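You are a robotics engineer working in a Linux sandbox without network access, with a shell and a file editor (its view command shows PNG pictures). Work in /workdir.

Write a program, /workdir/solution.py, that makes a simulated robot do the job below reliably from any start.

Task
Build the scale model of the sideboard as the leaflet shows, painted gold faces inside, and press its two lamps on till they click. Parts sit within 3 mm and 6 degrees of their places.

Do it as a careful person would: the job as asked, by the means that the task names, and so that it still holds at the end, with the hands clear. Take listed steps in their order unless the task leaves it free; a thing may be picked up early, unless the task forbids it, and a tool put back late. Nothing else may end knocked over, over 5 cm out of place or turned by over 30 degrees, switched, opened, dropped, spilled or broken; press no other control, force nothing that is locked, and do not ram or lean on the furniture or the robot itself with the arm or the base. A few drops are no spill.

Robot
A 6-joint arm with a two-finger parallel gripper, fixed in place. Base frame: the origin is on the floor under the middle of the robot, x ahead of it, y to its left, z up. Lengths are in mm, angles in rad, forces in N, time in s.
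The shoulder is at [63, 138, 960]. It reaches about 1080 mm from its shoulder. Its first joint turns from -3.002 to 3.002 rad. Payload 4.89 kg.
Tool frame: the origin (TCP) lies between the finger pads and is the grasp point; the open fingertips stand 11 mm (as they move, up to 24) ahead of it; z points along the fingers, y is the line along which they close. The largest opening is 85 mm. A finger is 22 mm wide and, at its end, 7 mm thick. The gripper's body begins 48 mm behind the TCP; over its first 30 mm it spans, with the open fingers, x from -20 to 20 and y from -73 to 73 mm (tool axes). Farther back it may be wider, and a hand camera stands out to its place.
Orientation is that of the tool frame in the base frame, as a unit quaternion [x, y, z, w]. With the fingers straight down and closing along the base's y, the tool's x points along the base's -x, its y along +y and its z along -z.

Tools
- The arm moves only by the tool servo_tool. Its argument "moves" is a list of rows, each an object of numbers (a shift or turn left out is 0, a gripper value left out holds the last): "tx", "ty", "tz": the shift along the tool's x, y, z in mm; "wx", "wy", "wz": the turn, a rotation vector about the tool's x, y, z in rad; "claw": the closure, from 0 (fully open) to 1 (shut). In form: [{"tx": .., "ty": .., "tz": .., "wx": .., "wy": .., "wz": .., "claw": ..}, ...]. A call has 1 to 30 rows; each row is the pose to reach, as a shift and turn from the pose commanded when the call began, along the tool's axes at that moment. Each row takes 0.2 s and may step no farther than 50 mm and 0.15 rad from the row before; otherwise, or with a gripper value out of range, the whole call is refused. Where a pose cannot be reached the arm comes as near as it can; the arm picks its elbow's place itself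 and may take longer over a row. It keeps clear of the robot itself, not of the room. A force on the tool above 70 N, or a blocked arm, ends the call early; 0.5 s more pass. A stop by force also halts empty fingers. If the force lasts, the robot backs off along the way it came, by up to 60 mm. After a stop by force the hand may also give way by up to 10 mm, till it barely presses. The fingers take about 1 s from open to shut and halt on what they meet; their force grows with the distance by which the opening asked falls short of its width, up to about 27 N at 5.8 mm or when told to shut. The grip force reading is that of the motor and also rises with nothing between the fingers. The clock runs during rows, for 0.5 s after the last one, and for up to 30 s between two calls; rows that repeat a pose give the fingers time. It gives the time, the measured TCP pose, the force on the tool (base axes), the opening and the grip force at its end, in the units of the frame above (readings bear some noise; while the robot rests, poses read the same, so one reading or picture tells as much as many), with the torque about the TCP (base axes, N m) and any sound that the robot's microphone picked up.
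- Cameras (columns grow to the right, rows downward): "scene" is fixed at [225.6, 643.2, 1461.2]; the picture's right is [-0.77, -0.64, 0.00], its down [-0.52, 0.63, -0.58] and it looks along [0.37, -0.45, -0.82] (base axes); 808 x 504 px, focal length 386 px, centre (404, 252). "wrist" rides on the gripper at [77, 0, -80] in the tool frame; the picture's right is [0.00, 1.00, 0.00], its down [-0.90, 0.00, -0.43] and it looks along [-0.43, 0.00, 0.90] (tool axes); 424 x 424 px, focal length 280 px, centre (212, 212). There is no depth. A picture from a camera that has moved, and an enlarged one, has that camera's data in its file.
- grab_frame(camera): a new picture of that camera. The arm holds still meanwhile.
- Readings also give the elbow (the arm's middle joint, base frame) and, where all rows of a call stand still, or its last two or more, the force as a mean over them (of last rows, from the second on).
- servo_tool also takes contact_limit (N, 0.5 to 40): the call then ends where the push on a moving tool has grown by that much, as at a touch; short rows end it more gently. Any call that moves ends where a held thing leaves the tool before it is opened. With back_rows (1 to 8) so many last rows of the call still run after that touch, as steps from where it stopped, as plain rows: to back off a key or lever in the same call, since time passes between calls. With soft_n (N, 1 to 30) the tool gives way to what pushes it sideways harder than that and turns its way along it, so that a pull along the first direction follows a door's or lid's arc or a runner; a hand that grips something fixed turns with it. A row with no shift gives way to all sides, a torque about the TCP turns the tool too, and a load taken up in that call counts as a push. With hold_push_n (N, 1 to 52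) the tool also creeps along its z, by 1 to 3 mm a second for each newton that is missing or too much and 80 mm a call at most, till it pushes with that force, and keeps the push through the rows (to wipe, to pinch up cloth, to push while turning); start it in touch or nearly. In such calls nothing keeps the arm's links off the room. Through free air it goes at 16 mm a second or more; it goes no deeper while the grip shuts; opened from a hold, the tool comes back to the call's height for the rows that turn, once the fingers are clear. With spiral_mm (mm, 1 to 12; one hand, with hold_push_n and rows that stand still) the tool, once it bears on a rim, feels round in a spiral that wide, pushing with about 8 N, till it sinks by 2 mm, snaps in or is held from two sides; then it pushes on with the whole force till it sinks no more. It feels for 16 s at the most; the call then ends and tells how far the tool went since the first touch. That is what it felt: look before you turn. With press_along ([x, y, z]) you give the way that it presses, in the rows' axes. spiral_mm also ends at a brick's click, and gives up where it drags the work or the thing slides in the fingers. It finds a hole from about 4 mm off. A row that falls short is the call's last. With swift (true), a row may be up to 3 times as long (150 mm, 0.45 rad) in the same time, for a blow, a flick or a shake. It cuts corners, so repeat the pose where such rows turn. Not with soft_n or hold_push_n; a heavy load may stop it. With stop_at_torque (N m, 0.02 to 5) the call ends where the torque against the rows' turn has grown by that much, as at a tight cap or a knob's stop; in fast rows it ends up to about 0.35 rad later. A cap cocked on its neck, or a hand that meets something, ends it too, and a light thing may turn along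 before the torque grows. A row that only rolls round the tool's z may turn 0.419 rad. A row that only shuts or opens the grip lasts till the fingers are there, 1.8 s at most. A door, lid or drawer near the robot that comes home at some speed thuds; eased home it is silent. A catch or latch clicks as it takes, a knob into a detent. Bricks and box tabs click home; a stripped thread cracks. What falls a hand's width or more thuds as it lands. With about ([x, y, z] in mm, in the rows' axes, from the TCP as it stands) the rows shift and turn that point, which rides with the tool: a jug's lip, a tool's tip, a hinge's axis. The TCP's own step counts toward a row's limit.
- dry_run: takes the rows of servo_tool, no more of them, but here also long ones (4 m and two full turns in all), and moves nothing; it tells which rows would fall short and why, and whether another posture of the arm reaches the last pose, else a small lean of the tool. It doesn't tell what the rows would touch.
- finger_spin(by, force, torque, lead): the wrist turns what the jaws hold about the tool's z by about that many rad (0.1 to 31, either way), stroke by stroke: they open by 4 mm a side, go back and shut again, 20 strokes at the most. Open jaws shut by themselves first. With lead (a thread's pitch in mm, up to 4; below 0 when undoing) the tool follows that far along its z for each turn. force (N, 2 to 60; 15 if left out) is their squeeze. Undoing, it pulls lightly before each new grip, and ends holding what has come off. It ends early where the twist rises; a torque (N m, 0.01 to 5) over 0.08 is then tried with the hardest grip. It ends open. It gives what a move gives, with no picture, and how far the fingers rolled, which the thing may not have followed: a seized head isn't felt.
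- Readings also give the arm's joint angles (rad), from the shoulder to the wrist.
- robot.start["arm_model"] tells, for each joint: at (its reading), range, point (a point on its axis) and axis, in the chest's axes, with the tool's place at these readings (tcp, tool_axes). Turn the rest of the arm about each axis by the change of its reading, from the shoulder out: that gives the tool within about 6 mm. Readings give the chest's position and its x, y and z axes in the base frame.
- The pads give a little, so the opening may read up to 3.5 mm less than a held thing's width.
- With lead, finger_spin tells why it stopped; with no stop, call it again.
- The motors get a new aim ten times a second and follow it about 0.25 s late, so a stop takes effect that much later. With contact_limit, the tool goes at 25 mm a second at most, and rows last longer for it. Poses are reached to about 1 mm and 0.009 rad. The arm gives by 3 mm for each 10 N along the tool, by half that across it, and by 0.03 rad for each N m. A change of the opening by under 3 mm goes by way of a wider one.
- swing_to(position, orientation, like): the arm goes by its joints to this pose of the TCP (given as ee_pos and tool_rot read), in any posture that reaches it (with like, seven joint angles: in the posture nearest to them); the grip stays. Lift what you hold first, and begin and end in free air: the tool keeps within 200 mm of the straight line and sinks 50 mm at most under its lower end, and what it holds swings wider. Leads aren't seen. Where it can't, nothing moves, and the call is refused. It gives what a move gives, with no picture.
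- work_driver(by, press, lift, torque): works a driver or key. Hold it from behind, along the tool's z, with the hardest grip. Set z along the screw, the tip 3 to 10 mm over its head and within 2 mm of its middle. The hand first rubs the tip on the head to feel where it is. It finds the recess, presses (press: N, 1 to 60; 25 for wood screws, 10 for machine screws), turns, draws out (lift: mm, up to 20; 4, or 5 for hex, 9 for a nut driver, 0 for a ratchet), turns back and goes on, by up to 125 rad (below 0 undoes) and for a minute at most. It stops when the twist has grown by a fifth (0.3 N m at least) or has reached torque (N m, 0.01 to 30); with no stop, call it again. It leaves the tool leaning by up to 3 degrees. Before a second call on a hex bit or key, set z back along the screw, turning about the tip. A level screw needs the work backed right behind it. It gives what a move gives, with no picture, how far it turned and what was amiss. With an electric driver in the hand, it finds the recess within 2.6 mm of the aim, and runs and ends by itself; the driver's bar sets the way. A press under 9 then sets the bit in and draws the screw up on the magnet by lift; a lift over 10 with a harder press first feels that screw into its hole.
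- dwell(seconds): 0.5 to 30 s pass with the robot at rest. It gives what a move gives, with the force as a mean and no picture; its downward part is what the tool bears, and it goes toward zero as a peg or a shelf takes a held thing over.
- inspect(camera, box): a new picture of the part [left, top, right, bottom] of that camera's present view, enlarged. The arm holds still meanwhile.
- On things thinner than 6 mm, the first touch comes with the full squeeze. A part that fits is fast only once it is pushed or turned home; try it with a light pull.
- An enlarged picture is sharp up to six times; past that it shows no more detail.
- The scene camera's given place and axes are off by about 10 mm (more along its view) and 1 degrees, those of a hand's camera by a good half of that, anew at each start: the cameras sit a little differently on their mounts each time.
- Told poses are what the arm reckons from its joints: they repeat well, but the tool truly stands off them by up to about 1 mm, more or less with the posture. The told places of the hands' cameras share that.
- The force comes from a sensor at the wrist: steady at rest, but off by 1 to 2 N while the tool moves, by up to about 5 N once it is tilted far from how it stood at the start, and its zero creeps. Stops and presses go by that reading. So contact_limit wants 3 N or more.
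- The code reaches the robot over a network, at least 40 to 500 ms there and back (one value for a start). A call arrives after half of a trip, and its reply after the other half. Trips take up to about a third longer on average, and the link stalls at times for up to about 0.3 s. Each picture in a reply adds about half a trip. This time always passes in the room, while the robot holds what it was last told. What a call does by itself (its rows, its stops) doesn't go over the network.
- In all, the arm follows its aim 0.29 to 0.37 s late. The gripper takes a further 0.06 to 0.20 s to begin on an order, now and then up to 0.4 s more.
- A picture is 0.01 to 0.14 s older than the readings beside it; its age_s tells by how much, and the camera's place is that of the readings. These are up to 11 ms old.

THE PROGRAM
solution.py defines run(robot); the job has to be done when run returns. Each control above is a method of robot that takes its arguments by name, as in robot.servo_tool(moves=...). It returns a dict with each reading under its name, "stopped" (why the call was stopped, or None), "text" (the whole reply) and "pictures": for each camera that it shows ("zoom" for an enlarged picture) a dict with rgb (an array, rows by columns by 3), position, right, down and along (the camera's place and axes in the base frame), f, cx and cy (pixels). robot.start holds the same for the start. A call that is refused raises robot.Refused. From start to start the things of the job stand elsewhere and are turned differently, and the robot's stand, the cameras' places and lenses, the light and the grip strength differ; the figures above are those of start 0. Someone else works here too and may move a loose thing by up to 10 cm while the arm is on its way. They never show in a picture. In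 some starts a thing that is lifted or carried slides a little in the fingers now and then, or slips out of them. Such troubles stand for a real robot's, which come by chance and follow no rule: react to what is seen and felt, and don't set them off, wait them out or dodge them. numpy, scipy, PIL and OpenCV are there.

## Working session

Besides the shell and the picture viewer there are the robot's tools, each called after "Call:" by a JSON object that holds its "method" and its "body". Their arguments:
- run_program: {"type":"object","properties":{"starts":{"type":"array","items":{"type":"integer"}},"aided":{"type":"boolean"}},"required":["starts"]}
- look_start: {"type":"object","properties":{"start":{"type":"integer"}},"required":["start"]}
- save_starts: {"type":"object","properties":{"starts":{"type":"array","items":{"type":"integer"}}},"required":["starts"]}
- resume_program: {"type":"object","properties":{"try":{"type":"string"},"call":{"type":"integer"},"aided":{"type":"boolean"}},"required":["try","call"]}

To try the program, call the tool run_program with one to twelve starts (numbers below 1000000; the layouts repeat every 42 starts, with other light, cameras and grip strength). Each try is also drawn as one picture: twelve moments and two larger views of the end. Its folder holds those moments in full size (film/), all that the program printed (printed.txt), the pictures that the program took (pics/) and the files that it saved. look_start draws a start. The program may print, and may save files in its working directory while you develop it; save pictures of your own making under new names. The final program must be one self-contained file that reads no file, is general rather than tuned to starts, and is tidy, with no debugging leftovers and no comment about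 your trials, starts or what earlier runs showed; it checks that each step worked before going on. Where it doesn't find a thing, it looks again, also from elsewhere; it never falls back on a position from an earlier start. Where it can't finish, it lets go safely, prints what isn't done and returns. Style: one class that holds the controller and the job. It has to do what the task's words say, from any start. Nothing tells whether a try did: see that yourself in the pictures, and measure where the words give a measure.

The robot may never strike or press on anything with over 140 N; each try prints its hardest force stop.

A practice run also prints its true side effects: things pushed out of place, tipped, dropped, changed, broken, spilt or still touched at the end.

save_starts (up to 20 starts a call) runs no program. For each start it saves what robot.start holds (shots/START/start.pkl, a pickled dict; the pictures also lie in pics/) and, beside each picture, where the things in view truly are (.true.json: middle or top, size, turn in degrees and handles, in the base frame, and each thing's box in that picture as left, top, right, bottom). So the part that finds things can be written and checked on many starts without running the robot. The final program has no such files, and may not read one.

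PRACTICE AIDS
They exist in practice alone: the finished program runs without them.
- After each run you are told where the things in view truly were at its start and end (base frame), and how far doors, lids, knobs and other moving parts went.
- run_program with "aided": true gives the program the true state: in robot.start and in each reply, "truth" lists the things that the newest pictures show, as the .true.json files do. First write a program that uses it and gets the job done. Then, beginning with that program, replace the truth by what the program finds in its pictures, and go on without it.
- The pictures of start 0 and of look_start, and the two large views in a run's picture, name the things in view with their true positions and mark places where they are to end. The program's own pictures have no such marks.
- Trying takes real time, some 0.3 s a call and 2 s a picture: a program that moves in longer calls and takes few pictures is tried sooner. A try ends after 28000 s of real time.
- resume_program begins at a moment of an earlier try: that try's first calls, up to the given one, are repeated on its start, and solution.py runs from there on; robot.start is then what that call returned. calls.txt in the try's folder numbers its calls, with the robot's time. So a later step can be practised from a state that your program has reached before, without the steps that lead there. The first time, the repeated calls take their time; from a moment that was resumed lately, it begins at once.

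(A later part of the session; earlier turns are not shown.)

```bash
cd /workdir; cat src/h_hands.py src/i_job.py
```

```text
    # ------------------------------------------------------------------ taking and placing

    def confirm(self, part, spread):
        """Measures a part from where the hand stands, and makes sure that it has not been moved."""
        seen_at, view = part.pose, self.shoot(self.around(part, 15))
        if self.fit([part], [view], (spread, spread, 0.05, 0.05, 0.05, 0.7 * spread)) < 0.36:
            part.pose, part.sure = seen_at, False
            raise Trouble(f"the {part.kind} is no longer where it was")

    def take(self, part, hold):
        """Goes over a part, looks whether it is still there, grips it and lifts it."""
        near = hold.approach @ shift(z=-STAND_OFF)
        part.failed_holds.append(hold)
        overs = [shift(z=z) @ part.pose @ near for z in (70, 45, 20, 0)]
        self.travel(next(pose for pose in overs if self.reach_margin(pose) >= 0), hold.opening)
        self.confirm(part, 6)
        part.sure = False
        if self.feel(part.pose @ near, 5):
            raise Trouble(f"something is in the way to the {part.kind}")
        self.confirm(part, 2)
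        goal, part.taken_from = part.pose @ hold.approach, part.pose
        self.feel(goal, 5)
        if np.linalg.norm(self.tool[:3, 3] - goal[:3, 3]) < 3.5:
            if hold.approach is not hold.pose:
                self.slide(shift(z=45) @ self.tool, 4, width=0)
            self.set_width(0)
        if abs(self.width - hold.width) > 3:
            self.let_go(hold)
            self.give_up_place(part)
            raise Trouble(f"the fingers missed the {part.kind}")
        view = self.shoot(self.around(part, 15))
        self.held, self.hold, self.fumbles = part, part.failed_holds.pop(), 0
        self.square_grasp(inv(self.tool) @ part.pose if hold.approach is hold.pose else inv(hold.pose))
        self.measure_grasp(view, 2, 0.05, 0.05)
        if any(self.feel(pose, 15) for pose in self.way_up(part)):
            self.let_go(hold)
            part.failed_holds.append(hold)
            raise Trouble(f"the {part.kind} is caught")

    def give_up_place(self, part):
        """Notes that the fingers found nothing to work on; from the second time on, the part may be anywhere."""
        part.dead_ends.append(self.middle(part))
        part.sure, part.lost = False, len(part.dead_ends) > 1

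    def way_up(self, part):
        """The tool's poses that lift the gripped part, first drawing it out from under whatever hangs over it."""
        boxes, skin = self.boxes_of(self.others(part, self.bench)), apply(part.pose, self.skin(SHAPES[part.kind], 3))
        skin, sky = skin[self.distance(skin, boxes) > 0.5], self.tool[:3, 3] + 1e6 * Z
        asides = [length * apply(turn(Z, yaw) @ frame(np.zeros(3), self.base.pose[:3, 0], Z), X)
                  for length in (8, 20, 35, 55) for yaw in range(0, 360, 45)]
        if self.hidden(sky, skin, boxes, 2.0).any():
            for aside in asides:
                if (not self.hidden(sky, skin + aside, boxes, 0.0).any()
                        and all(self.distance(skin + share * aside, boxes).min() > 0 for share in (0.25, 0.5, 0.75))):
                    return [shift(*aside + z * Z) @ self.tool for z in (1, 35)]
        return [shift(z=35) @ self.tool]

    def square_grasp(self, grasp):
        """Sets the held part's pose in the tool frame, squarely between the pads."""
        twist = to_twist(grasp @ self.hold.pose) * [1, 0, 1, 0, 1, 0]
        if self.held.kind == "lamp":
            axis = inv(self.hold.pose)[:3, 2], grasp[:3, 2]
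            twist[4] = np.arctan2(np.cross(*axis)[1], axis[0] @ axis[1])
            twist[:3] = (grasp[:3, 3] - apply(from_twist(twist * [0, 0, 0, 0, 1, 0]), inv(self.hold.pose)[:3, 3])) * [1, 0, 1]
        self.grasp = from_twist(twist) @ inv(self.hold.pose)
        self.set_tool(self.tool)

    def measure_grasp(self, view, across, down, tilt):
        """Fits the held part, which may have slid this far across and down between the pads, and tilted."""
        level = np.cross(self.tool[:3, 1], Z)
        about = frame(self.tool[:3, 3], level, np.cross(level, self.tool[:3, 1]))
        far = np.array([across, 0.3, down, 0.05, tilt, 0.05])
        score = self.track([self.held], view, np.minimum(far, [0.5, 1, 1.5, 1, 3, 1]), far, about)
        self.square_grasp(inv(self.tool) @ self.held.pose)
        self.upright_in_hand = self.tool[2, :3]
        return score

    def watch_grasp(self, slip):
        """Looks how the held part sits now. It slides downward, whichever way that was in the hand.

        A panel seen edge on shows little but how far it slid.
        """
        view = self.shoot(self.around(self.held, 15))
        if self.held.kind in PANELS and self.hold.width < 10:
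            self.measure_grasp(view, 0.05, slip, 0.05)
        else:
            across = 0.5 + slip * np.linalg.norm(self.upright_in_hand - self.tool[2, :3])
            self.measure_grasp(view, min(across, slip), slip, 1.5 * slip)

    def aim(self, pose):
        """Brings the held part to a pose as exactly as the arm can; tells whether the way was free."""
        for _ in range(3):
            if self.feel(pose @ inv(self.grasp), 5):
                return False
            self.watch_grasp(9)
            if (np.abs((inv(pose) @ self.held.pose)[:3, 3]) < [0.6, 0.6, 2]).all():
                break
        return True

    def let_go(self, hold):
        self.held = None
        self.set_width(hold.opening)
        self.feel(self.tool @ shift(z=-STAND_OFF), 12)

    def push_down(self, force, poses=None, **options):
        self.send(poses or [self.tool] * 6, hold_push_n=force, press_along=list(map(float, -self.tool[2, :3])), **options)

    def push_home(self, part, goal, hole):
        """Lowers the held part to its goal and tells whether it is in.

        A tab that meets the rim of its slot feels round for it; a lamp that is on its peg is pressed till it clicks.
        """
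        def height():
            return part.pose[2, 3] - goal[2, 3]

        clicks, lamp = self.clicks, hole and part.kind == "lamp"
        self.feel(shift(z=-height() - (3 if lamp else 0.5)) @ self.tool, 6)
        if lamp and self.clicks == clicks and height() < 5.5:
            self.push_down(18)
            self.watch_grasp(9)
        elif hole and not lamp and height() > (7 if part.kind == "top" else 3):
            self.push_down(10, spiral_mm=3.5)
        return self.clicks > clicks or -5 < height() < (4 if lamp else 7)

    def peg_offset(self, seat):
        """Looks where the top stands now, and tells how far aside of a lamp's seat its peg is."""
        top = self.of_kind("top")[0]
        self.track([top], self.shoot(), (0.8, 0.8, 0.05, 0.05, 0.05, 0.3), (6, 6, 0.05, 0.05, 0.05, 1.5))
        return min(apply(top.pose, spots((-PEG_X, PEG_X), 0, 0)) - seat[:3, 3], key=np.linalg.norm)[:2]

    def square_top(self, seat):
        """The loose panels let the top stand a little aside; the held lamp, once on its peg, draws it back."""
        way = shift(*(seat - self.held.pose)[:2, 3])
        if np.linalg.norm(way[:3, 3]) > 1:
            self.feel(way @ self.tool, 5)
            self.of_kind("top")[0].pose = way @ self.of_kind("top")[0].pose

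    def bring_in(self, part, goal, entries, hole):
        """Takes the held part by its entries to its goal and tells whether it got there; else it backs out again."""
        if not self.aim(goal @ entries[0]):
            raise Trouble(f"something is in the way of the {part.kind}")
        way_back = [self.tool]
        for entry in entries[1:]:
            if self.feel(goal @ entry @ inv(self.grasp), 6):
                break
            way_back.insert(0, self.tool)
        else:
            aimed = not hole or len(entries) == 1 or self.aim(goal @ entries[-1])
            if aimed and self.push_home(part, goal, hole):
                return True
        for pose in way_back:
            self.feel(pose, 15)
        return False

    def put(self, part, target):
        """Carries the held part to a target, feels it in and lets go."""
        def go_over():
            self.travel(shift(z=30) @ thing.pose @ place @ entries[0] @ inv(self.grasp))
            self.watch_grasp(14)

        thing, place, entries = target
        go_over()
        if thing is self.base and not self.follow_base(self.shoot()):
            self.find_model()
            go_over()
        hole = part.kind != "shelf" and thing is not self.bench and place[2, 2] > 0.9
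        goal, lamp = thing.pose @ place, hole and part.kind == "lamp"
        for aside in np.array([(0, 0), (1, 0), (-1, 0), (0, -1), (0, 1)]):
            aimed = shift(*self.peg_offset(goal)) @ goal @ shift(*1.5 * aside) if lamp else goal @ shift(*aside)
            if self.bring_in(part, aimed, entries, hole):
                if lamp:
                    self.square_top(goal)
                return self.let_go(self.hold)
        raise Trouble(f"the {part.kind} does not go in")

    def lower_to_bench(self):
        """Takes the held part, however it is held, to a free spot well inside the bench and lowers it till it touches."""
        part, bench = self.held, self.bench.pose[2, 3]
        boxes, cloud = self.boxes_of(self.others(part, self.bench)), self.loaded_cloud(self.hold.opening)
        drop = bench - apply(self.tool, cloud[0])[:, 2].min()
        for spot in sorted(self.bare_spots, key=lambda spot: 0.2 * np.linalg.norm(spot - self.middle(part))
                           - min(self.depth_in_bench(spot), 60)):
            tool = shift(*(spot - self.middle(part))[:2], drop + 1) @ self.tool
            over = shift(z=35) @ tool
            if self.reach_margin(tool, over) > 0 and self.clearance(tool, cloud, boxes) > 25:
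                self.travel(over)
                return self.feel(shift(z=-8) @ tool, 5)
        raise Trouble(f"there is no room to put the {part.kind} down")

    def set_down(self):
        self.lower_to_bench()
        self.let_go(self.hold)

    def regrip(self):
        """Stands a pinched panel on the bench, lets it settle between the loosened pads and grips it anew."""
        self.lower_to_bench()
        self.grasp = inv(self.hold.pose)
        self.set_width(11)
        self.feel(shift(z=self.bench.pose[2, 3] + TAB - self.held.pose[2, 3]) @ self.tool, 6)
        self.set_width(0)
        self.measure_grasp(self.shoot(self.around(self.held, 15)), 12, 0.05, 0.05)
        self.feel(shift(z=35) @ self.tool, 15)

    # ------------------------------------------------------------------ working with the fingertips

    @staticmethod
    def tip_poses(point, heading):
        """Tool poses with the shut fingertips' lowest edge on a point, square to a heading, the most upright first."""
        pads = np.concatenate([corners_of(*pad) for pad in hand_boxes(0)[:2]])
        leans = [(0, 0)] + list(itertools.product((15, 28, 40, 50), range(0, 360, 30)))
        for (lean, side), roll in itertools.product(leans, range(0, 360, 90)):
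            tool = frame(np.zeros(3), heading, -Z) @ turn(apply(turn(Z, side), Y), lean) @ turn(Z, roll)
            tips = apply(tool, pads)
            yield shift(*point - tips[tips[:, 2] < tips[:, 2].min() + 0.1].mean(0)) @ tool

    def fingertips_on(self, part, aside, way):
        """The tool pose with the shut fingertips on a part, aside from its middle, and room to go along a way."""
        skin = apply(part.pose, self.skin(SHAPES[part.kind], 3))
        point = self.middle(part) + aside
        point[2] = skin[np.linalg.norm(skin[:, :2] - point[:2], axis=1) < 13, 2].max()
        boxes, cloud = self.boxes_of(self.others(part)), self.hand_cloud(0)
        headings = (apply(turn(Z, yaw), self.outward(point)) for yaw in range(0, 90, 15))
        for tool in itertools.chain.from_iterable(zip(*(self.tip_poses(point, heading) for heading in headings))):
            tools = [tool, shift(z=40) @ tool, shift(*way) @ tool]
            if self.reach_margin(*tools) > 0 and all(self.clearance(probe, cloud, boxes) > 2 for probe in tools):
                return tool
        return None

    def touch(self, tool):
        """Lowers the shut fingertips to a pose and a little past it; returns how far above it they came to rest."""
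        self.travel(shift(z=40) @ tool, 0)
        self.feel(shift(z=-6) @ tool, 4)
        return self.tool[2, 3] - tool[2, 3]

    def feel_seated(self, part, seat):
        """Feels at both ends whether a part stands as high as it does in its seat, and presses what stands proud."""
        part.pose, lamp = self.base.pose @ seat, part.kind == "lamp"
        for share in (0,) if lamp else (-0.5, 0.5):
            tool = self.fingertips_on(part, share * SHAPES[part.kind][0][1][0] * part.pose[:3, 0], np.zeros(3))
            if tool is None:
                continue
            proud = self.touch(tool)
            if -2.5 < proud < 8 and (lamp or proud > 1.5):
                self.push_down(35 if lamp else 10)
                proud = self.touch(tool)
            self.feel(shift(z=30) @ self.tool, 15)
            if abs(proud) > 2.5:
                return False
        return True

    def free_ways(self, part):
        """The shifts by which a part can slide over the bench, first those that end roomy, near and in easy reach."""
        boxes = self.boxes_of(self.others(part, self.bench))
        skin = apply(part.pose, self.skin(SHAPES[part.kind], 3)) + 2.5 * Z
        skin, ways = skin[self.distance(skin, boxes) > 0], []
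        for heading in (apply(turn(Z, yaw), X) for yaw in range(0, 360, 15)):
            ways += itertools.takewhile(
                lambda way: self.distance(skin + way, boxes).min() > -0.8
                and self.depth_in_bench(self.middle(part) + way) > -10,
                (length * heading for length in range(15, 181, 15)))
        return sorted(ways, key=lambda way: 0.12 * np.linalg.norm(way) - self.distance(skin + way, boxes).mean()
                      + 0.3 * max(0, np.linalg.norm((self.middle(part) + way - SHOULDER)[:2]) - 830))

    def fingertips_behind(self, part, way):
        """The tool pose with the shut fingertips just behind a part, and room to push it along a way."""
        axes = frame(self.middle(part), way, Z)
        x, y, z = apply(inv(axes) @ part.pose, self.skin(SHAPES[part.kind], 2.5)).T
        rear = x[abs(y) < 8].min()
        heights = z[(abs(y) < 8) & (x < rear + 4)]
        boxes, own, cloud = self.boxes_of(self.others(part)), self.boxes_of([part]), self.hand_cloud(0)
        levels = np.arange(heights.min() + 1.2, heights.max() - 2, max(1.5, np.ptp(heights) / 4))
        for tool, level in itertools.product(self.tip_poses(axes[:3, 3], way), levels):
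            tool = shift(*(rear - 10) * unit(way) + level * Z) @ tool
            for _ in range(8):
                if self.clearance(tool, cloud, own) < 2.5:
                    tool = shift(*-2.5 * unit(way)) @ tool
            probes = [tool, shift(z=40) @ tool] + self.between(tool, shift(*way) @ tool, 12)[::-1]
            if (all(self.clearance(probe, cloud, boxes) > 1 for probe in probes) and self.reach_margin(*probes) > 0
                    and min(self.clearance(shift(z=rise) @ tool, cloud, own) for rise in (0, 8, 20)) > 2):
                return tool
        return None

    def shove(self, part, way):
        """Pushes a part along a way with the fingertips behind it; tells whether there was room for them."""
        tool = self.fingertips_behind(part, way)
        if tool is None:
            return False
        self.travel(shift(z=40) @ tool, 0)
        if not self.feel(tool, 4) or self.tool[2, 3] < tool[2, 3] + 2:
            self.feel(shift(*way) @ self.tool, 4)
            part.pose = shift(*(self.tool - tool)[:2, 3] * 0.85) @ part.pose
            self.feel(shift(*-4 * unit(way)) @ self.tool, 6)
        return True

    def drag(self, part, way):
        """Draws a part along a way under the fingertips, which slip on it; tells whether there was room for them."""
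        tool = self.fingertips_on(part, -way / 5, way)
        if tool is None:
            return False
        if abs(self.touch(tool)) > 4:
            self.give_up_place(part)
            raise Trouble(f"the {part.kind} does not lie as it seemed to")
        self.push_down(6)
        self.push_down(6, self.between(self.tool, shift(*way) @ self.tool, 3))
        part.pose = shift(*0.5 * way) @ part.pose
        return True

    def nudge(self, part, seat):
        """Slides a part that cannot be gripped where it lies towards where it can be."""
        @functools.cache
        def helps(index):
            with self.imagined(part, shift(*ways[index]) @ part.pose):
                return self.plan(part, seat) is not None

        start, part.sure = self.middle(part), False
        in_vain = [way for place, way in part.nudges if np.linalg.norm(place - start) < 5]
        ways = [way for way in self.free_ways(part) if all(unit(way) @ tried < 0.85 for tried in in_vain)][:72:3]
        for choosy, (slide, longest) in itertools.product((True, False), ((self.shove, 70), (self.drag, 45))):
            for index, way in enumerate(ways):
                if helps(index) == choosy and slide(part, unit(way) * min(np.linalg.norm(way) + 5, longest)):
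                    part.nudges.append((start, unit(way)))
                    return self.feel(shift(z=30) @ self.tool, 15)
        self.give_up_place(part)
        raise Trouble(f"the fingers cannot get at the {part.kind}")

    def depth_in_bench(self, point):
        """How far a point lies inside the part of the bench that is known to be well away from its edge."""
        safe = np.array(self.bare_spots + [thing.pose[:3, 3] for thing in self.of_kind("base", *RACKS)])[:, :2]
        return cv2.pointPolygonTest(cv2.convexHull(safe.astype(np.float32)), tuple(map(float, point[:2])), True)

    # ------------------------------------------------------------------ the job

    def misfit(self, part, seat):
        """How far a part is from its seat: sideways and upward in mm, and turned in degrees."""
        offset = inv(self.base.pose @ seat) @ part.pose
        turns = [np.linalg.norm(to_twist(turn(Z, spin) @ offset)[3:]) for spin in SPINS.get(part.kind, (0,))]
        angle = np.arccos(min(offset[2, 2], 1)) if part.kind == "lamp" else min(turns)
        middle = apply(offset, SHAPES[part.kind][0][0][:3, 3]) - SHAPES[part.kind][0][0][:3, 3]
        return np.linalg.norm(middle[:2]), middle[2], np.degrees(angle)

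    def check(self, step):
        """Tells whether a part sits in its place, the right way round: by its click, by sight or else by touch."""
        part = step.part
        part.pose = self.base.pose @ step.seat
        if part.kind == "lamp" and self.clicks > step.clicks:
            return True
        heading = apply(turn(Z, 55 * (part.kind in ("divider", "end panel"))), self.base.pose[:3, 1])
        self.go_to_see(self.middle(part), 170 + SHAPES[part.kind][0][1][0], heading, 42, part)
        view = self.look(self.around(part, 25))
        part.pose = self.base.pose @ step.seat
        score = self.track([part], view, (0.8, 0.8, 0.6, 2, 2, 1), (1.5, 1.5, 8, 3, 3, 2))
        aside, up, angle = self.misfit(part, step.seat)
        with self.imagined(part, part.pose @ turn(Z, 180)):
            backwards = self.likeness(part, [view])
        if score < 0.3 or backwards > self.likeness(part, [view]) + 0.2:
            return False
        if part.kind == "top" and aside > 1.5 + step.tries / 20:
            return False
        plain = part.kind not in ("shelf", "lamp") and score > 0.5 and aside < 2.6 and abs(up) < 2 and angle < 4.5
        return plain or self.feel_seated(part, step.seat)

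    def review(self):
        """Feels whether the parts put in so far are still in place, and reopens the steps of those that are not."""
        for step in self.steps:
            if step.done and not self.feel_seated(step.part, step.seat):
                self.built = [thing for thing in self.built if thing is not step.part]
                step.done = step.part.sure = False

    def move_part(self, step):
        """Takes a step's part to its seat, or one move nearer to it."""
        part = step.part
        if self.held and self.fumbles > 1:
            return self.set_down()
        if self.held and self.hold.width < 10 and part.pose[2, 2] > 0.99:
            self.regrip()
        x, y, z = apply(inv(self.base.pose), self.middle(part))
        step.meddled |= not self.held and abs(x) < 150 and abs(y) < 55 and z > DECK
        move = self.plan(part, step.seat)
        if move is None:
            return self.set_down() if self.held else self.nudge(part, step.seat)
        hold, target = move
        step.checks = 0
        if not self.held:
            self.take(part, hold)
        self.put(part, target)

    def advance(self, step):
        """Does the next thing that a step needs."""
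        if step.part is None:
            loose = [part for part in self.of_kind(step.kind) if all(part is not other.part for other in self.steps)]
            step.part = min(loose, key=lambda part: np.linalg.norm((part.pose - self.base.pose @ step.seat)[:3, 3]))
            step.clicks = self.clicks
        part = step.part
        at_seat = not self.held and not part.lost and (np.abs(self.misfit(part, step.seat)) < [15, 20, 30]).all()
        if at_seat and step.checks < (2 if part.sure else 1):
            part.sure = False
            part.sure = self.check(step)
            step.checks += 1
            if part.sure:
                part.pose = self.base.pose @ step.seat
                self.built.append(part)
                step.done = True
                if step.meddled and part.kind not in ("top", "lamp"):
                    self.review()
        elif self.held or part.sure:
            self.move_part(step)
        else:
            self.locate(part)

    def build(self):
        """Works through the leaflet; a step that goes wrong is taken up from how things then are."""
        while step := next((step for step in self.steps if not step.done), None):
            step.tries += 1
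            if step.tries > 60 or step.failures > 14:
                raise Trouble(f"the {step.kind} could not be put in its place")
            try:
                self.advance(step)
            except Trouble as trouble:
                print(f"{trouble}; trying again")
                step.failures += 1
                self.fumbles += 1
                with contextlib.suppress(Trouble):
                    self.feel(shift(z=30) @ self.tool, 15)

    def withdraw(self):
        """Puts down what the hand still holds and takes the hand well clear."""
        with contextlib.suppress(Trouble):
            if self.held:
                self.set_down()
        with contextlib.suppress(Trouble):
            if self.base:
                self.go_to_see(apply(self.base.pose, [0, -60, 0]), 420, tilt=20, floor=300)

    def run(self):
        try:
            self.survey()
            self.build()
            print("The sideboard is built.")
        except Trouble as trouble:
            print(f"Stopped: {trouble}. Not done:", ", ".join(step.kind for step in self.steps if not step.done))
        self.withdraw()


def run(robot):
    SideboardBuilder(robot).run()
```

```bash
cd /workdir; cat src/e_survey.py src/f_find.py
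```

```text
    # ------------------------------------------------------------------ the first look round

    def calibrate(self, views):
        """Finds how the hand camera really sits on its mount, from views of the base."""
        start, corners = self.base.pose, np.array(LINES["base"])[:, 0]
        sights = []
        for view in views:
            self.base.pose = start
            if self.fit([self.base], [view], (20, 20, 20, 1.5, 1.5, 2), tries=4000) > 0.6:
                sights.append((view, self.project(view, self.eye(view), apply(self.base.pose, corners))))
        if len(sights) < 4:
            raise Trouble("the base is not seen clearly enough")

        def misses(values):
            self.base.pose = start @ shift(*values[:3]) @ turn(Z, values[3])
            self.mount_error = from_twist(values[4:] / [1, 1, 1, 200, 200, 200])
            return np.ravel([self.project(view, self.eye(view), apply(self.base.pose, corners)) - pixels
                             for view, pixels in sights])

        misses(least_squares(misses, np.zeros(10), loss="soft_l1").x)
        score = self.fit([self.base], views, (3, 3, 3, 0.01, 0.01, 1), tries=0, mount_spread=(3, 3, 3, 1, 1, 1))
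        self.bench.pose = shift(z=self.base.pose[2, 3])
        return score

    @staticmethod
    def lookalikes(kind, pose):
        """A pose and those others that could be mistaken for it."""
        if kind not in PANELS:
            return [pose]
        turns = [np.eye(4)] + [turn(Z, 180)] * (kind != "divider")
        if pose[2, 2] < 0.9:
            turns += [flip @ turn(Y, 180) for flip in turns]
        return [pose @ shift(z=PANEL_HEIGHT / 2) @ flip @ shift(z=-PANEL_HEIGHT / 2) for flip in turns]

    def plausibility(self, thing, views):
        """1 for a part in plain sight that rests on something; less if it is hidden, floats or sinks in."""
        if thing.kind not in PAINTS:
            return 1.0
        boxes, shape = self.boxes_of(self.others(thing)), SHAPES[thing.kind]
        core = self.skin([(shape[0][0], shape[0][1] - 2.5)], 2.5)
        sunk = 2.5 - self.distance(apply(thing.pose, core), boxes, 5.0).min()
        afloat = self.distance(apply(thing.pose, self.skin(shape, 5)), boxes).min()
        shown = np.mean([len(self.seen_edges(view, thing)[0]) for view in views])
        return min(1.0, np.sqrt(shown / 150)) / (1 + max((sunk - 2) / 2.5, (afloat - 3) / 4, 0) ** 2)

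    def rank(self, thing, views, spread, guesses):
        """Fits a thing from each guess. Returns the scores for edges, paint and place with the poses, the best first.

        A place where the fingers have found nothing to work on ranks lower than its score.
        """
        ranking = [(0.0, 0.0, thing.pose)]
        for thing.pose, tries in itertools.product(guesses, (0, 4800)):
            score = self.fit([thing], views, spread, tries=tries) * (0.3 + 0.7 * self.likeness(thing, views))
            score *= self.plausibility(thing, views)
            tried = sum(np.linalg.norm(self.middle(thing) - place) < 12 for place in thing.dead_ends)
            ranking.append((score / (1 + 0.3 * tried), score, thing.pose))
        return [row[1:] for row in sorted(ranking, key=lambda row: -row[0])]

    def identify(self, thing, views, spread, guesses):
        """Gives a thing the best pose that these guesses lead to, and returns its score."""
        score, thing.pose = self.rank(thing, views, spread, guesses)[0]
        return score

    def patch_guesses(self, thing, views, grid):
        """The poses that patches of a thing's paint suggest for it, all over the grid."""
        known = [other for other in self.others(thing, self.bench) if other.kind not in RACKS or thing.kind in RACKS]
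        guesses = []
        for paint, length, breadth, height, pose in PATCHES[thing.kind]:
            plan = self.plan_view(views, paint, grid, height, known)
            for patch in self.match_patch(plan, grid, length, breadth, 3):
                if patch[:3, 1] @ self.outward(patch[:3, 3]) < 0:
                    patch = patch @ turn(Z, 180)
                guesses += [shift(z=self.bench.pose[2, 3] + height) @ patch @ turn(Z, yaw) @ pose
                            for yaw in ((0, 180) if thing.kind in PANELS else (0,))]
        return guesses

    def search(self, thing, views, grid, spread):
        return self.identify(thing, views, spread, self.patch_guesses(thing, views, grid))

    def find_leaflet(self, views, grid):
        """The leaflet's foot is the long straight side that the largest patch of paper turns to the robot."""
        paper = (self.plan_view(views, "paper", grid, 5, [self.base]) > 0.6).astype(np.uint8)
        _, labels, stats, _ = cv2.connectedComponentsWithStats(cv2.morphologyEx(paper, cv2.MORPH_CLOSE, np.ones((7, 7))))
        if len(stats) < 2:
            return
        patch = labels == 1 + np.argmax(stats[1:, cv2.CC_STAT_AREA])
        points = np.column_stack([grid[0][patch], grid[1][patch], np.full(patch.sum(), self.bench.pose[2, 3])])
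        feet = []
        for yaw in range(-45, 46, 2):
            axes = frame(np.zeros(3), np.cross(self.outward(points.mean(0)), Z), Z) @ turn(Z, yaw)
            x, y, z = apply(inv(axes), points).T
            front = np.percentile(y, 0.5)
            foot = x[y < front + 30]
            feet.append((len(foot), [axes @ shift(middle, front, z[0]) for middle in (foot.min() + 210, foot.max() - 210)]))
        guesses = [pose for _, poses in sorted(feet, key=lambda foot: -foot[0])[:3] for pose in poses]
        self.identify(self.add("leaflet", guesses[0]), views, (30, 20, 1, 1, 0.5, 5), guesses)

    def look_down(self, target, heading=None, tilt=10):
        """A wide picture from high above the bench."""
        self.go_to_see(target, 435 / np.cos(np.radians(tilt)), heading, tilt, floor=320)
        return self.shoot()

    def find_base(self):
        """Finds the base from high above: first where the fixed camera suggests, then all along the bench."""
        scene = self.make_view(self.robot.start["pictures"]["scene"], "scene")
        grid = self.grid_round(SHOULDER + 200 * X, 900, 5)
        paint, length, breadth, height, _ = PATCHES["base"][0]
        hints = self.match_patch(self.plan_view([scene], paint, grid, height), grid, length, breadth, 2)
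        places = [hint[:3, 3] for hint in hints] + [apply(turn(Z, yaw), 700 * X) for yaw in (0, 30, 60, -30, 90, -60)]
        base = SimpleNamespace(kind="base", pose=np.eye(4), dead_ends=[])
        for place in places:
            place = np.r_[place[:2], BENCH_HEIGHT]
            try:
                view = self.look_down(place)
            except Trouble:
                continue
            if self.search(base, [view], self.grid_round(place, 330, 4), (15, 15, 15, 0.01, 0.01, 4)) > 0.7:
                self.base = self.add("base", base.pose)
                return view
        raise Trouble("the base is not to be seen")

    def survey(self):
        """Finds the base, calibrates the hand camera on it and maps the rest of the bench."""
        self.bench.pose = shift(z=BENCH_HEIGHT - 20)
        self.set_width(OPEN)
        views = [self.find_base()]
        origin, close = self.base.pose, []
        for swing, tilt in ((0, 8), (85, 28), (85, -2), (0, 45), (-85, -2), (-85, 28)):
            self.go_to_see(self.middle(self.base), 260, apply(turn(Z, swing), origin[:3, 1]), tilt, floor=170)
            close.append(self.shoot())
        self.calibrate(close)
        self.built = [self.base]
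        origin = self.base.pose
        for x, y, tilt in ((280, -20, 10), (280, 220, 32), (0, 220, 32), (-320, 220, 32), (-320, -20, 10)):
            views.append(self.look_down(apply(origin, [x, y, 0]), origin[:3, 1], tilt))
        self.white["wrist"] = np.median([view.grey[:2] for view in views if self.colours(view) is not None], axis=0)
        grid = self.grid_round(origin[:3, 3], 580, 4)
        self.find_leaflet(views, grid)
        for kind in RACKS:
            if self.search(self.add(kind, np.eye(4)), views, grid, (12, 12, 1, 0.1, 0.1, 5)) < 0.45:
                self.things.pop()
        for rack in self.of_kind(*RACK_SLOTS):
            self.read_rack(rack)
        for kind in ("shelf", "top", "lamp", "divider", "end panel", "back panel") + DOORS:
            while len(self.of_kind(kind)) < sum(step == kind for step, _ in STEPS):
                part = self.add(kind, origin)
                score = self.search(part, views, grid, ANY_WAY if kind in PANELS else (10, 10, 1.5, 1, 1, 7))
                part.sure, part.lost = score > 0.55 and kind not in PANELS, score < 0.15
        bare = np.nan_to_num(self.plan_view(views, "bare", grid, 0)).astype(np.float32)
        free = cv2.blur(bare, (27, 27))[::8, ::8] > 0.96
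        self.bare_spots = [np.array([x, y, origin[2, 3]]) for x, y in zip(*(g[::8, ::8][free] for g in grid))]

    def read_rack(self, rack):
        """Finds which panels stand in a rack's slots, and which way round."""
        kinds, places = RACK_SLOTS[rack.kind]
        views = []
        for swing in (-55, 55) if rack.kind == "end rack" else (0,):
            self.go_to_see(self.middle(rack) + 35 * Z, 250, apply(turn(Z, swing), self.base.pose[:3, 1]), 45)
            views.append(self.shoot())
        slots = [rack.pose @ shift(x, y, RACK) @ turn(Z, yaw) for x, y, yaw in places]
        panels = [self.add(kinds[0], slot) for slot in slots]
        readings = [{None: (0.35, slot)} for slot in slots]
        for part, slot, reading in zip(panels, slots, readings):
            for part.kind in sorted(set(kinds) - {None}):
                score = self.identify(part, views, (5, 3, 0.3, 0.3, 0.3, 2), self.lookalikes(part.kind, slot))
                reading[part.kind] = score, part.pose
        order = max(itertools.permutations(kinds), key=lambda row: sum(r[kind][0] for r, kind in zip(readings, row)))
        for part, kind, reading in zip(panels, order, readings):
            part.kind = kind if reading[kind][0] > 0.35 else None
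            part.pose, part.sure = reading[part.kind][1], True
            self.slots.append((rack, part.pose))
        self.things = [thing for thing in self.things if thing.kind]

    # ------------------------------------------------------------------ finding a part again

    def study(self, part):
        """Looks closely from two sides at where a part is thought to be; tells whether it is there."""
        views, target, half_length = [], self.middle(part), SHAPES[part.kind][0][1][0]
        tilt = 45 if part.kind in PANELS and abs(part.pose[2, 1]) < 0.5 else 25
        for swing in (-50, 50):
            self.go_to_see(target, 170 + half_length, apply(turn(Z, swing), self.base.pose[:3, 1]), tilt, part)
            views.append(self.without_known_edges(self.look(self.around(part, 25)), part))
        slid = [part.pose @ shift(share * half_length) for share in (-0.45, -0.3, -0.15, 0.15, 0.3, 0.45)]
        self.identify(part, views, ANY_WAY, 2 * self.lookalikes(part.kind, part.pose) + slid * (part.kind != "lamp"))
        rays = [unit(self.middle(part) - self.eye(view)[:3, 3]) for view in views] + [part.pose[:3, 0]]
        nearby = [part.pose] + [shift(*length * ray) @ part.pose for ray in rays for length in (-11, -5, 5, 11)]
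        part.sure = self.identify(part, views, (4, 4, 4, 4, 4, 4), nearby) > 0.36
        if part.kind == "shelf" and part.pose[2, 2] < 0:
            part.pose = part.pose @ shift(z=5) @ turn(X, 180)
        if part.kind == "lamp" and abs(part.pose[2, 2]) < 0.9:
            part.pose = frame(part.pose[:3, 3], Z, part.pose[:3, 2])
        return part.sure

    def without_known_edges(self, view, part):
        """Damps a view's edges where the hand or things other than the part explain them."""
        known = np.zeros(self.edge_maps(view, 0).shape, np.uint8)
        for thing in self.others(part, self.bench):
            with self.imagined(part, shift(z=-1000)):
                _, pixels, normals = self.seen_edges(view, thing)
            columns, rows = np.round(pixels).astype(int).T
            for neighbour in (-1, 0, 1):
                known[rows, columns, (self.direction_bin(normals) + neighbour) % 12] = 1
        known = cv2.dilate(known, np.ones((5, 5))) | self.cover(view, self.hand_in_view(view))[..., None]
        view.edges = {0: np.where(known, view.edges[0] // 4, view.edges[0])}
        return view

    def settled_poses(self, part, place, count=60000):
        """Random turns and places of a part's middle at which it rests on the known things: on end, or tumbled."""
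        cell, origin = 2.0, place[:2] - 320
        relief = np.full((320, 320), self.bench.pose[2, 3], np.float32)
        tops = list(itertools.starmap(corners_of, self.boxes_of(self.others(part, self.bench))))
        for corners in sorted(tops, key=lambda corners: corners[:, 2].max()):
            cells = ((corners[:, :2] - origin) / cell).astype(np.int32)
            cv2.fillConvexPoly(relief, cv2.convexHull(cells), corners[:, 2].max())
        centre, half = SHAPES[part.kind][0][0][:3, 3], SHAPES[part.kind][0][1]
        points = np.vstack([self.random.permutation(self.skin(SHAPES[part.kind], 10))[:50] - centre,
                            corners_of(np.eye(4), half)]).astype(np.float32)
        ways = np.repeat([[0, 0, 1, 1], [1, 1, 0, 0], [1, 1, 1, 1]], [count // 8, count // 8, 3 * count // 4], axis=0)
        turns = Rotation.from_quat(self.random.normal(size=(count, 4)) * ways).as_matrix()
        tipping = ways.min(1, keepdims=True) * [1, 1, 0]
        places = place[:2] + self.random.uniform(-150, 150, (count, 2))
        cells, heights = ((places - origin) / cell).astype(np.float32), np.full(count, np.inf)
        for scatter in np.geomspace(0.8, 0.02, 24):
            tried = Rotation.from_rotvec(self.random.normal(0, scatter, (count, 3)) * tipping).as_matrix() @ turns
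            x, y, z = (tried[:, axis].astype(np.float32) @ points.T for axis in range(3))
            rest = (relief[(y / cell + cells[:, 1:]).astype(int), (x / cell + cells[:, :1]).astype(int)] - z).max(1)
            lower = rest < heights
            turns[lower], heights[lower] = tried[lower], rest[lower]
        return turns, np.column_stack([places, heights])

    def edge_guesses(self, part, views, place, count=24):
        """The resting poses round a place whose edges lie best on those in the views."""
        turns, middles = self.settled_poses(part, place)
        centre = SHAPES[part.kind][0][0][:3, 3]
        points, directions = (rows[::len(rows) // 48] for rows in outline(part.kind))
        edges, paints = np.zeros((2, len(turns)))
        for view in views:
            eye, maps = self.eye(view), np.sqrt(self.edge_maps(view, 2.8), dtype=np.float32)
            ranges = self.range_map(view, self.boxes_of(self.others(part)) + self.hand_in_view(view))
            if part.kind == "lamp":
                turns[:, :, 1] = unit(np.cross(turns[:, :, 2], eye[:3, 3] - middles))
                turns[:, :, 0] = np.cross(turns[:, :, 1], turns[:, :, 2])

            def sight(point):
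                """Where each pose puts a point in the picture, and whether it shows there."""
                world = turns @ (point - centre) + middles
                pixels = self.project(view, eye, world)
                index = tuple(np.clip(np.round(pixels), 0, len(view.rgb) - 1).astype(int).T[::-1])
                return pixels, index, np.linalg.norm(world - eye[:3, 3], axis=1) < ranges[index] + 3

            for point, direction in zip(points, directions):
                pixels, index, shown = sight(point)
                normals = (sight(point + direction)[0] - pixels)[:, ::-1] * [-1, 1]
                edges += shown * maps[(*index, self.direction_bin(normals))]
            for paint, normal, marks in PAINTS[part.kind]:
                picture = self.paint_map(view, paint)
                facing = np.clip(2 * (turns @ normal * unit(eye[:3, 3] - middles)).sum(1), 0, 1)
                paints += facing * sum(shown * picture[index] for _, index, shown in map(sight, marks[::3]))
        scores = edges * (0.4 + 0.6 * np.sqrt(paints / max(paints.max(), 1)))
        scores[middles[:, 2] > self.bench.pose[2, 3] + 140 + centre[2]] = 0
        guesses = []
        for _ in range(count):
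            best = np.argmax(scores)
            guesses.append(frame(middles[best], turns[best, :, 0], turns[best, :, 2]) @ shift(*-centre))
            alike = np.abs(turns[:, :, 2] @ turns[best, :, 2]) > 0.95
            scores[alike & (np.linalg.norm(middles - middles[best], axis=1) < 10)] = 0
        return guesses

    def rummage(self, part, place):
        """Looks from four sides for a part that lies any old how round a place; tells whether it showed."""
        views, place = [], np.r_[place[:2], self.bench.pose[2, 3] + 20]
        part.lost, floor = True, 240 if part.kind == "lamp" else 190
        for swing, tilt in ((-65, 24), (0, -12), (65, 24), (0, 35)):
            with contextlib.suppress(Trouble):
                self.go_to_see(place, floor + 110, apply(turn(Z, swing), self.outward(place)), tilt, floor=floor)
                views.append(self.without_known_edges(self.shoot(), part))
        if not views:
            return False
        coloured = self.boxes_of(self.others(part, self.bench, self.base)) + self.boxes_of([self.base])[:1]
        for view in views:
            view.novelty = 1 - np.float32(0.5) * self.cover(view, coloured)
        guesses = self.edge_guesses(part, views, place) + self.patch_guesses(part, views, self.grid_round(place, 200, 4))
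        guesses += [part.taken_from] + [self.base.pose @ step.seat for step in self.steps if step.part is part]
        guesses = [pose for _, best in self.rank(part, views, ANY_WAY, guesses)[:6]
                   for pose in self.lookalikes(part.kind, best)]
        part.lost = self.identify(part, views, ANY_WAY, guesses) < 0.18
        return not part.lost

    def locate(self, part):
        """Finds a part: where it was last seen, then round there, then all over the bench."""
        last = self.middle(part)
        if not part.lost and self.study(part):
            return
        places = [apply(self.base.pose, [x, y, 0]) for x in (-360, -120, 120, 360) for y in (-80, 150)]
        for place in [last] + sorted(places, key=lambda place: np.linalg.norm(place - last)):
            if self.rummage(part, place) and self.study(part):
                return
        part.pose, part.lost, part.dead_ends = shift(*last), True, []
        raise Trouble(f"the {part.kind} is not to be found")

    def sight_base(self, view):
        """How well a view bears out the base, and the twist by which the base seems to have moved."""
        before = self.base.pose
        score = self.track([self.base], view, UNMOVED, (6, 6, 0.05, 0.01, 0.01, 2))
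        move, self.base.pose = to_twist(inv(before) @ self.base.pose), before
        return score, move

    def move_model(self, twist):
        motion = self.base.pose @ from_twist(twist) @ inv(self.base.pose)
        for thing in self.built:
            thing.pose = motion @ thing.pose

    def follow_base(self, view):
        """Lets a sight of the base draw the model's pose a little towards it; tells whether it seems unmoved."""
        if len(self.seen_edges(view, self.base)[0]) < 60:
            return True
        score, move = self.sight_base(view)
        steady = np.linalg.norm(move[:2]) < 1.6 and abs(move[5]) < 0.012
        if steady and score > 0.58:
            self.move_model(move / 2)
        return steady and score > 0.35

    def find_model(self):
        """Takes a good look at the whole model, which may have been moved, and finds it again."""
        self.go_to_see(self.middle(self.base), 330, self.base.pose[:3, 1], 20, floor=200)
        wide = self.shoot()
        if self.sight_base(wide)[0] < 0.5:
            self.track(self.built, wide, UNMOVED, (110, 110, 0.05, 0.01, 0.01, 30), tries=24000)
        score, move = self.sight_base(self.shoot(self.around(self.base, 10)))
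        if score < 0.25:
            raise Trouble("the model is not where it was")
        self.move_model(move)

    def look(self, points):
        """A picture of these points, by which the model's pose is also kept up to date."""
        view = self.shoot(points)
        if not self.follow_base(view):
            self.find_model()
        return view
```

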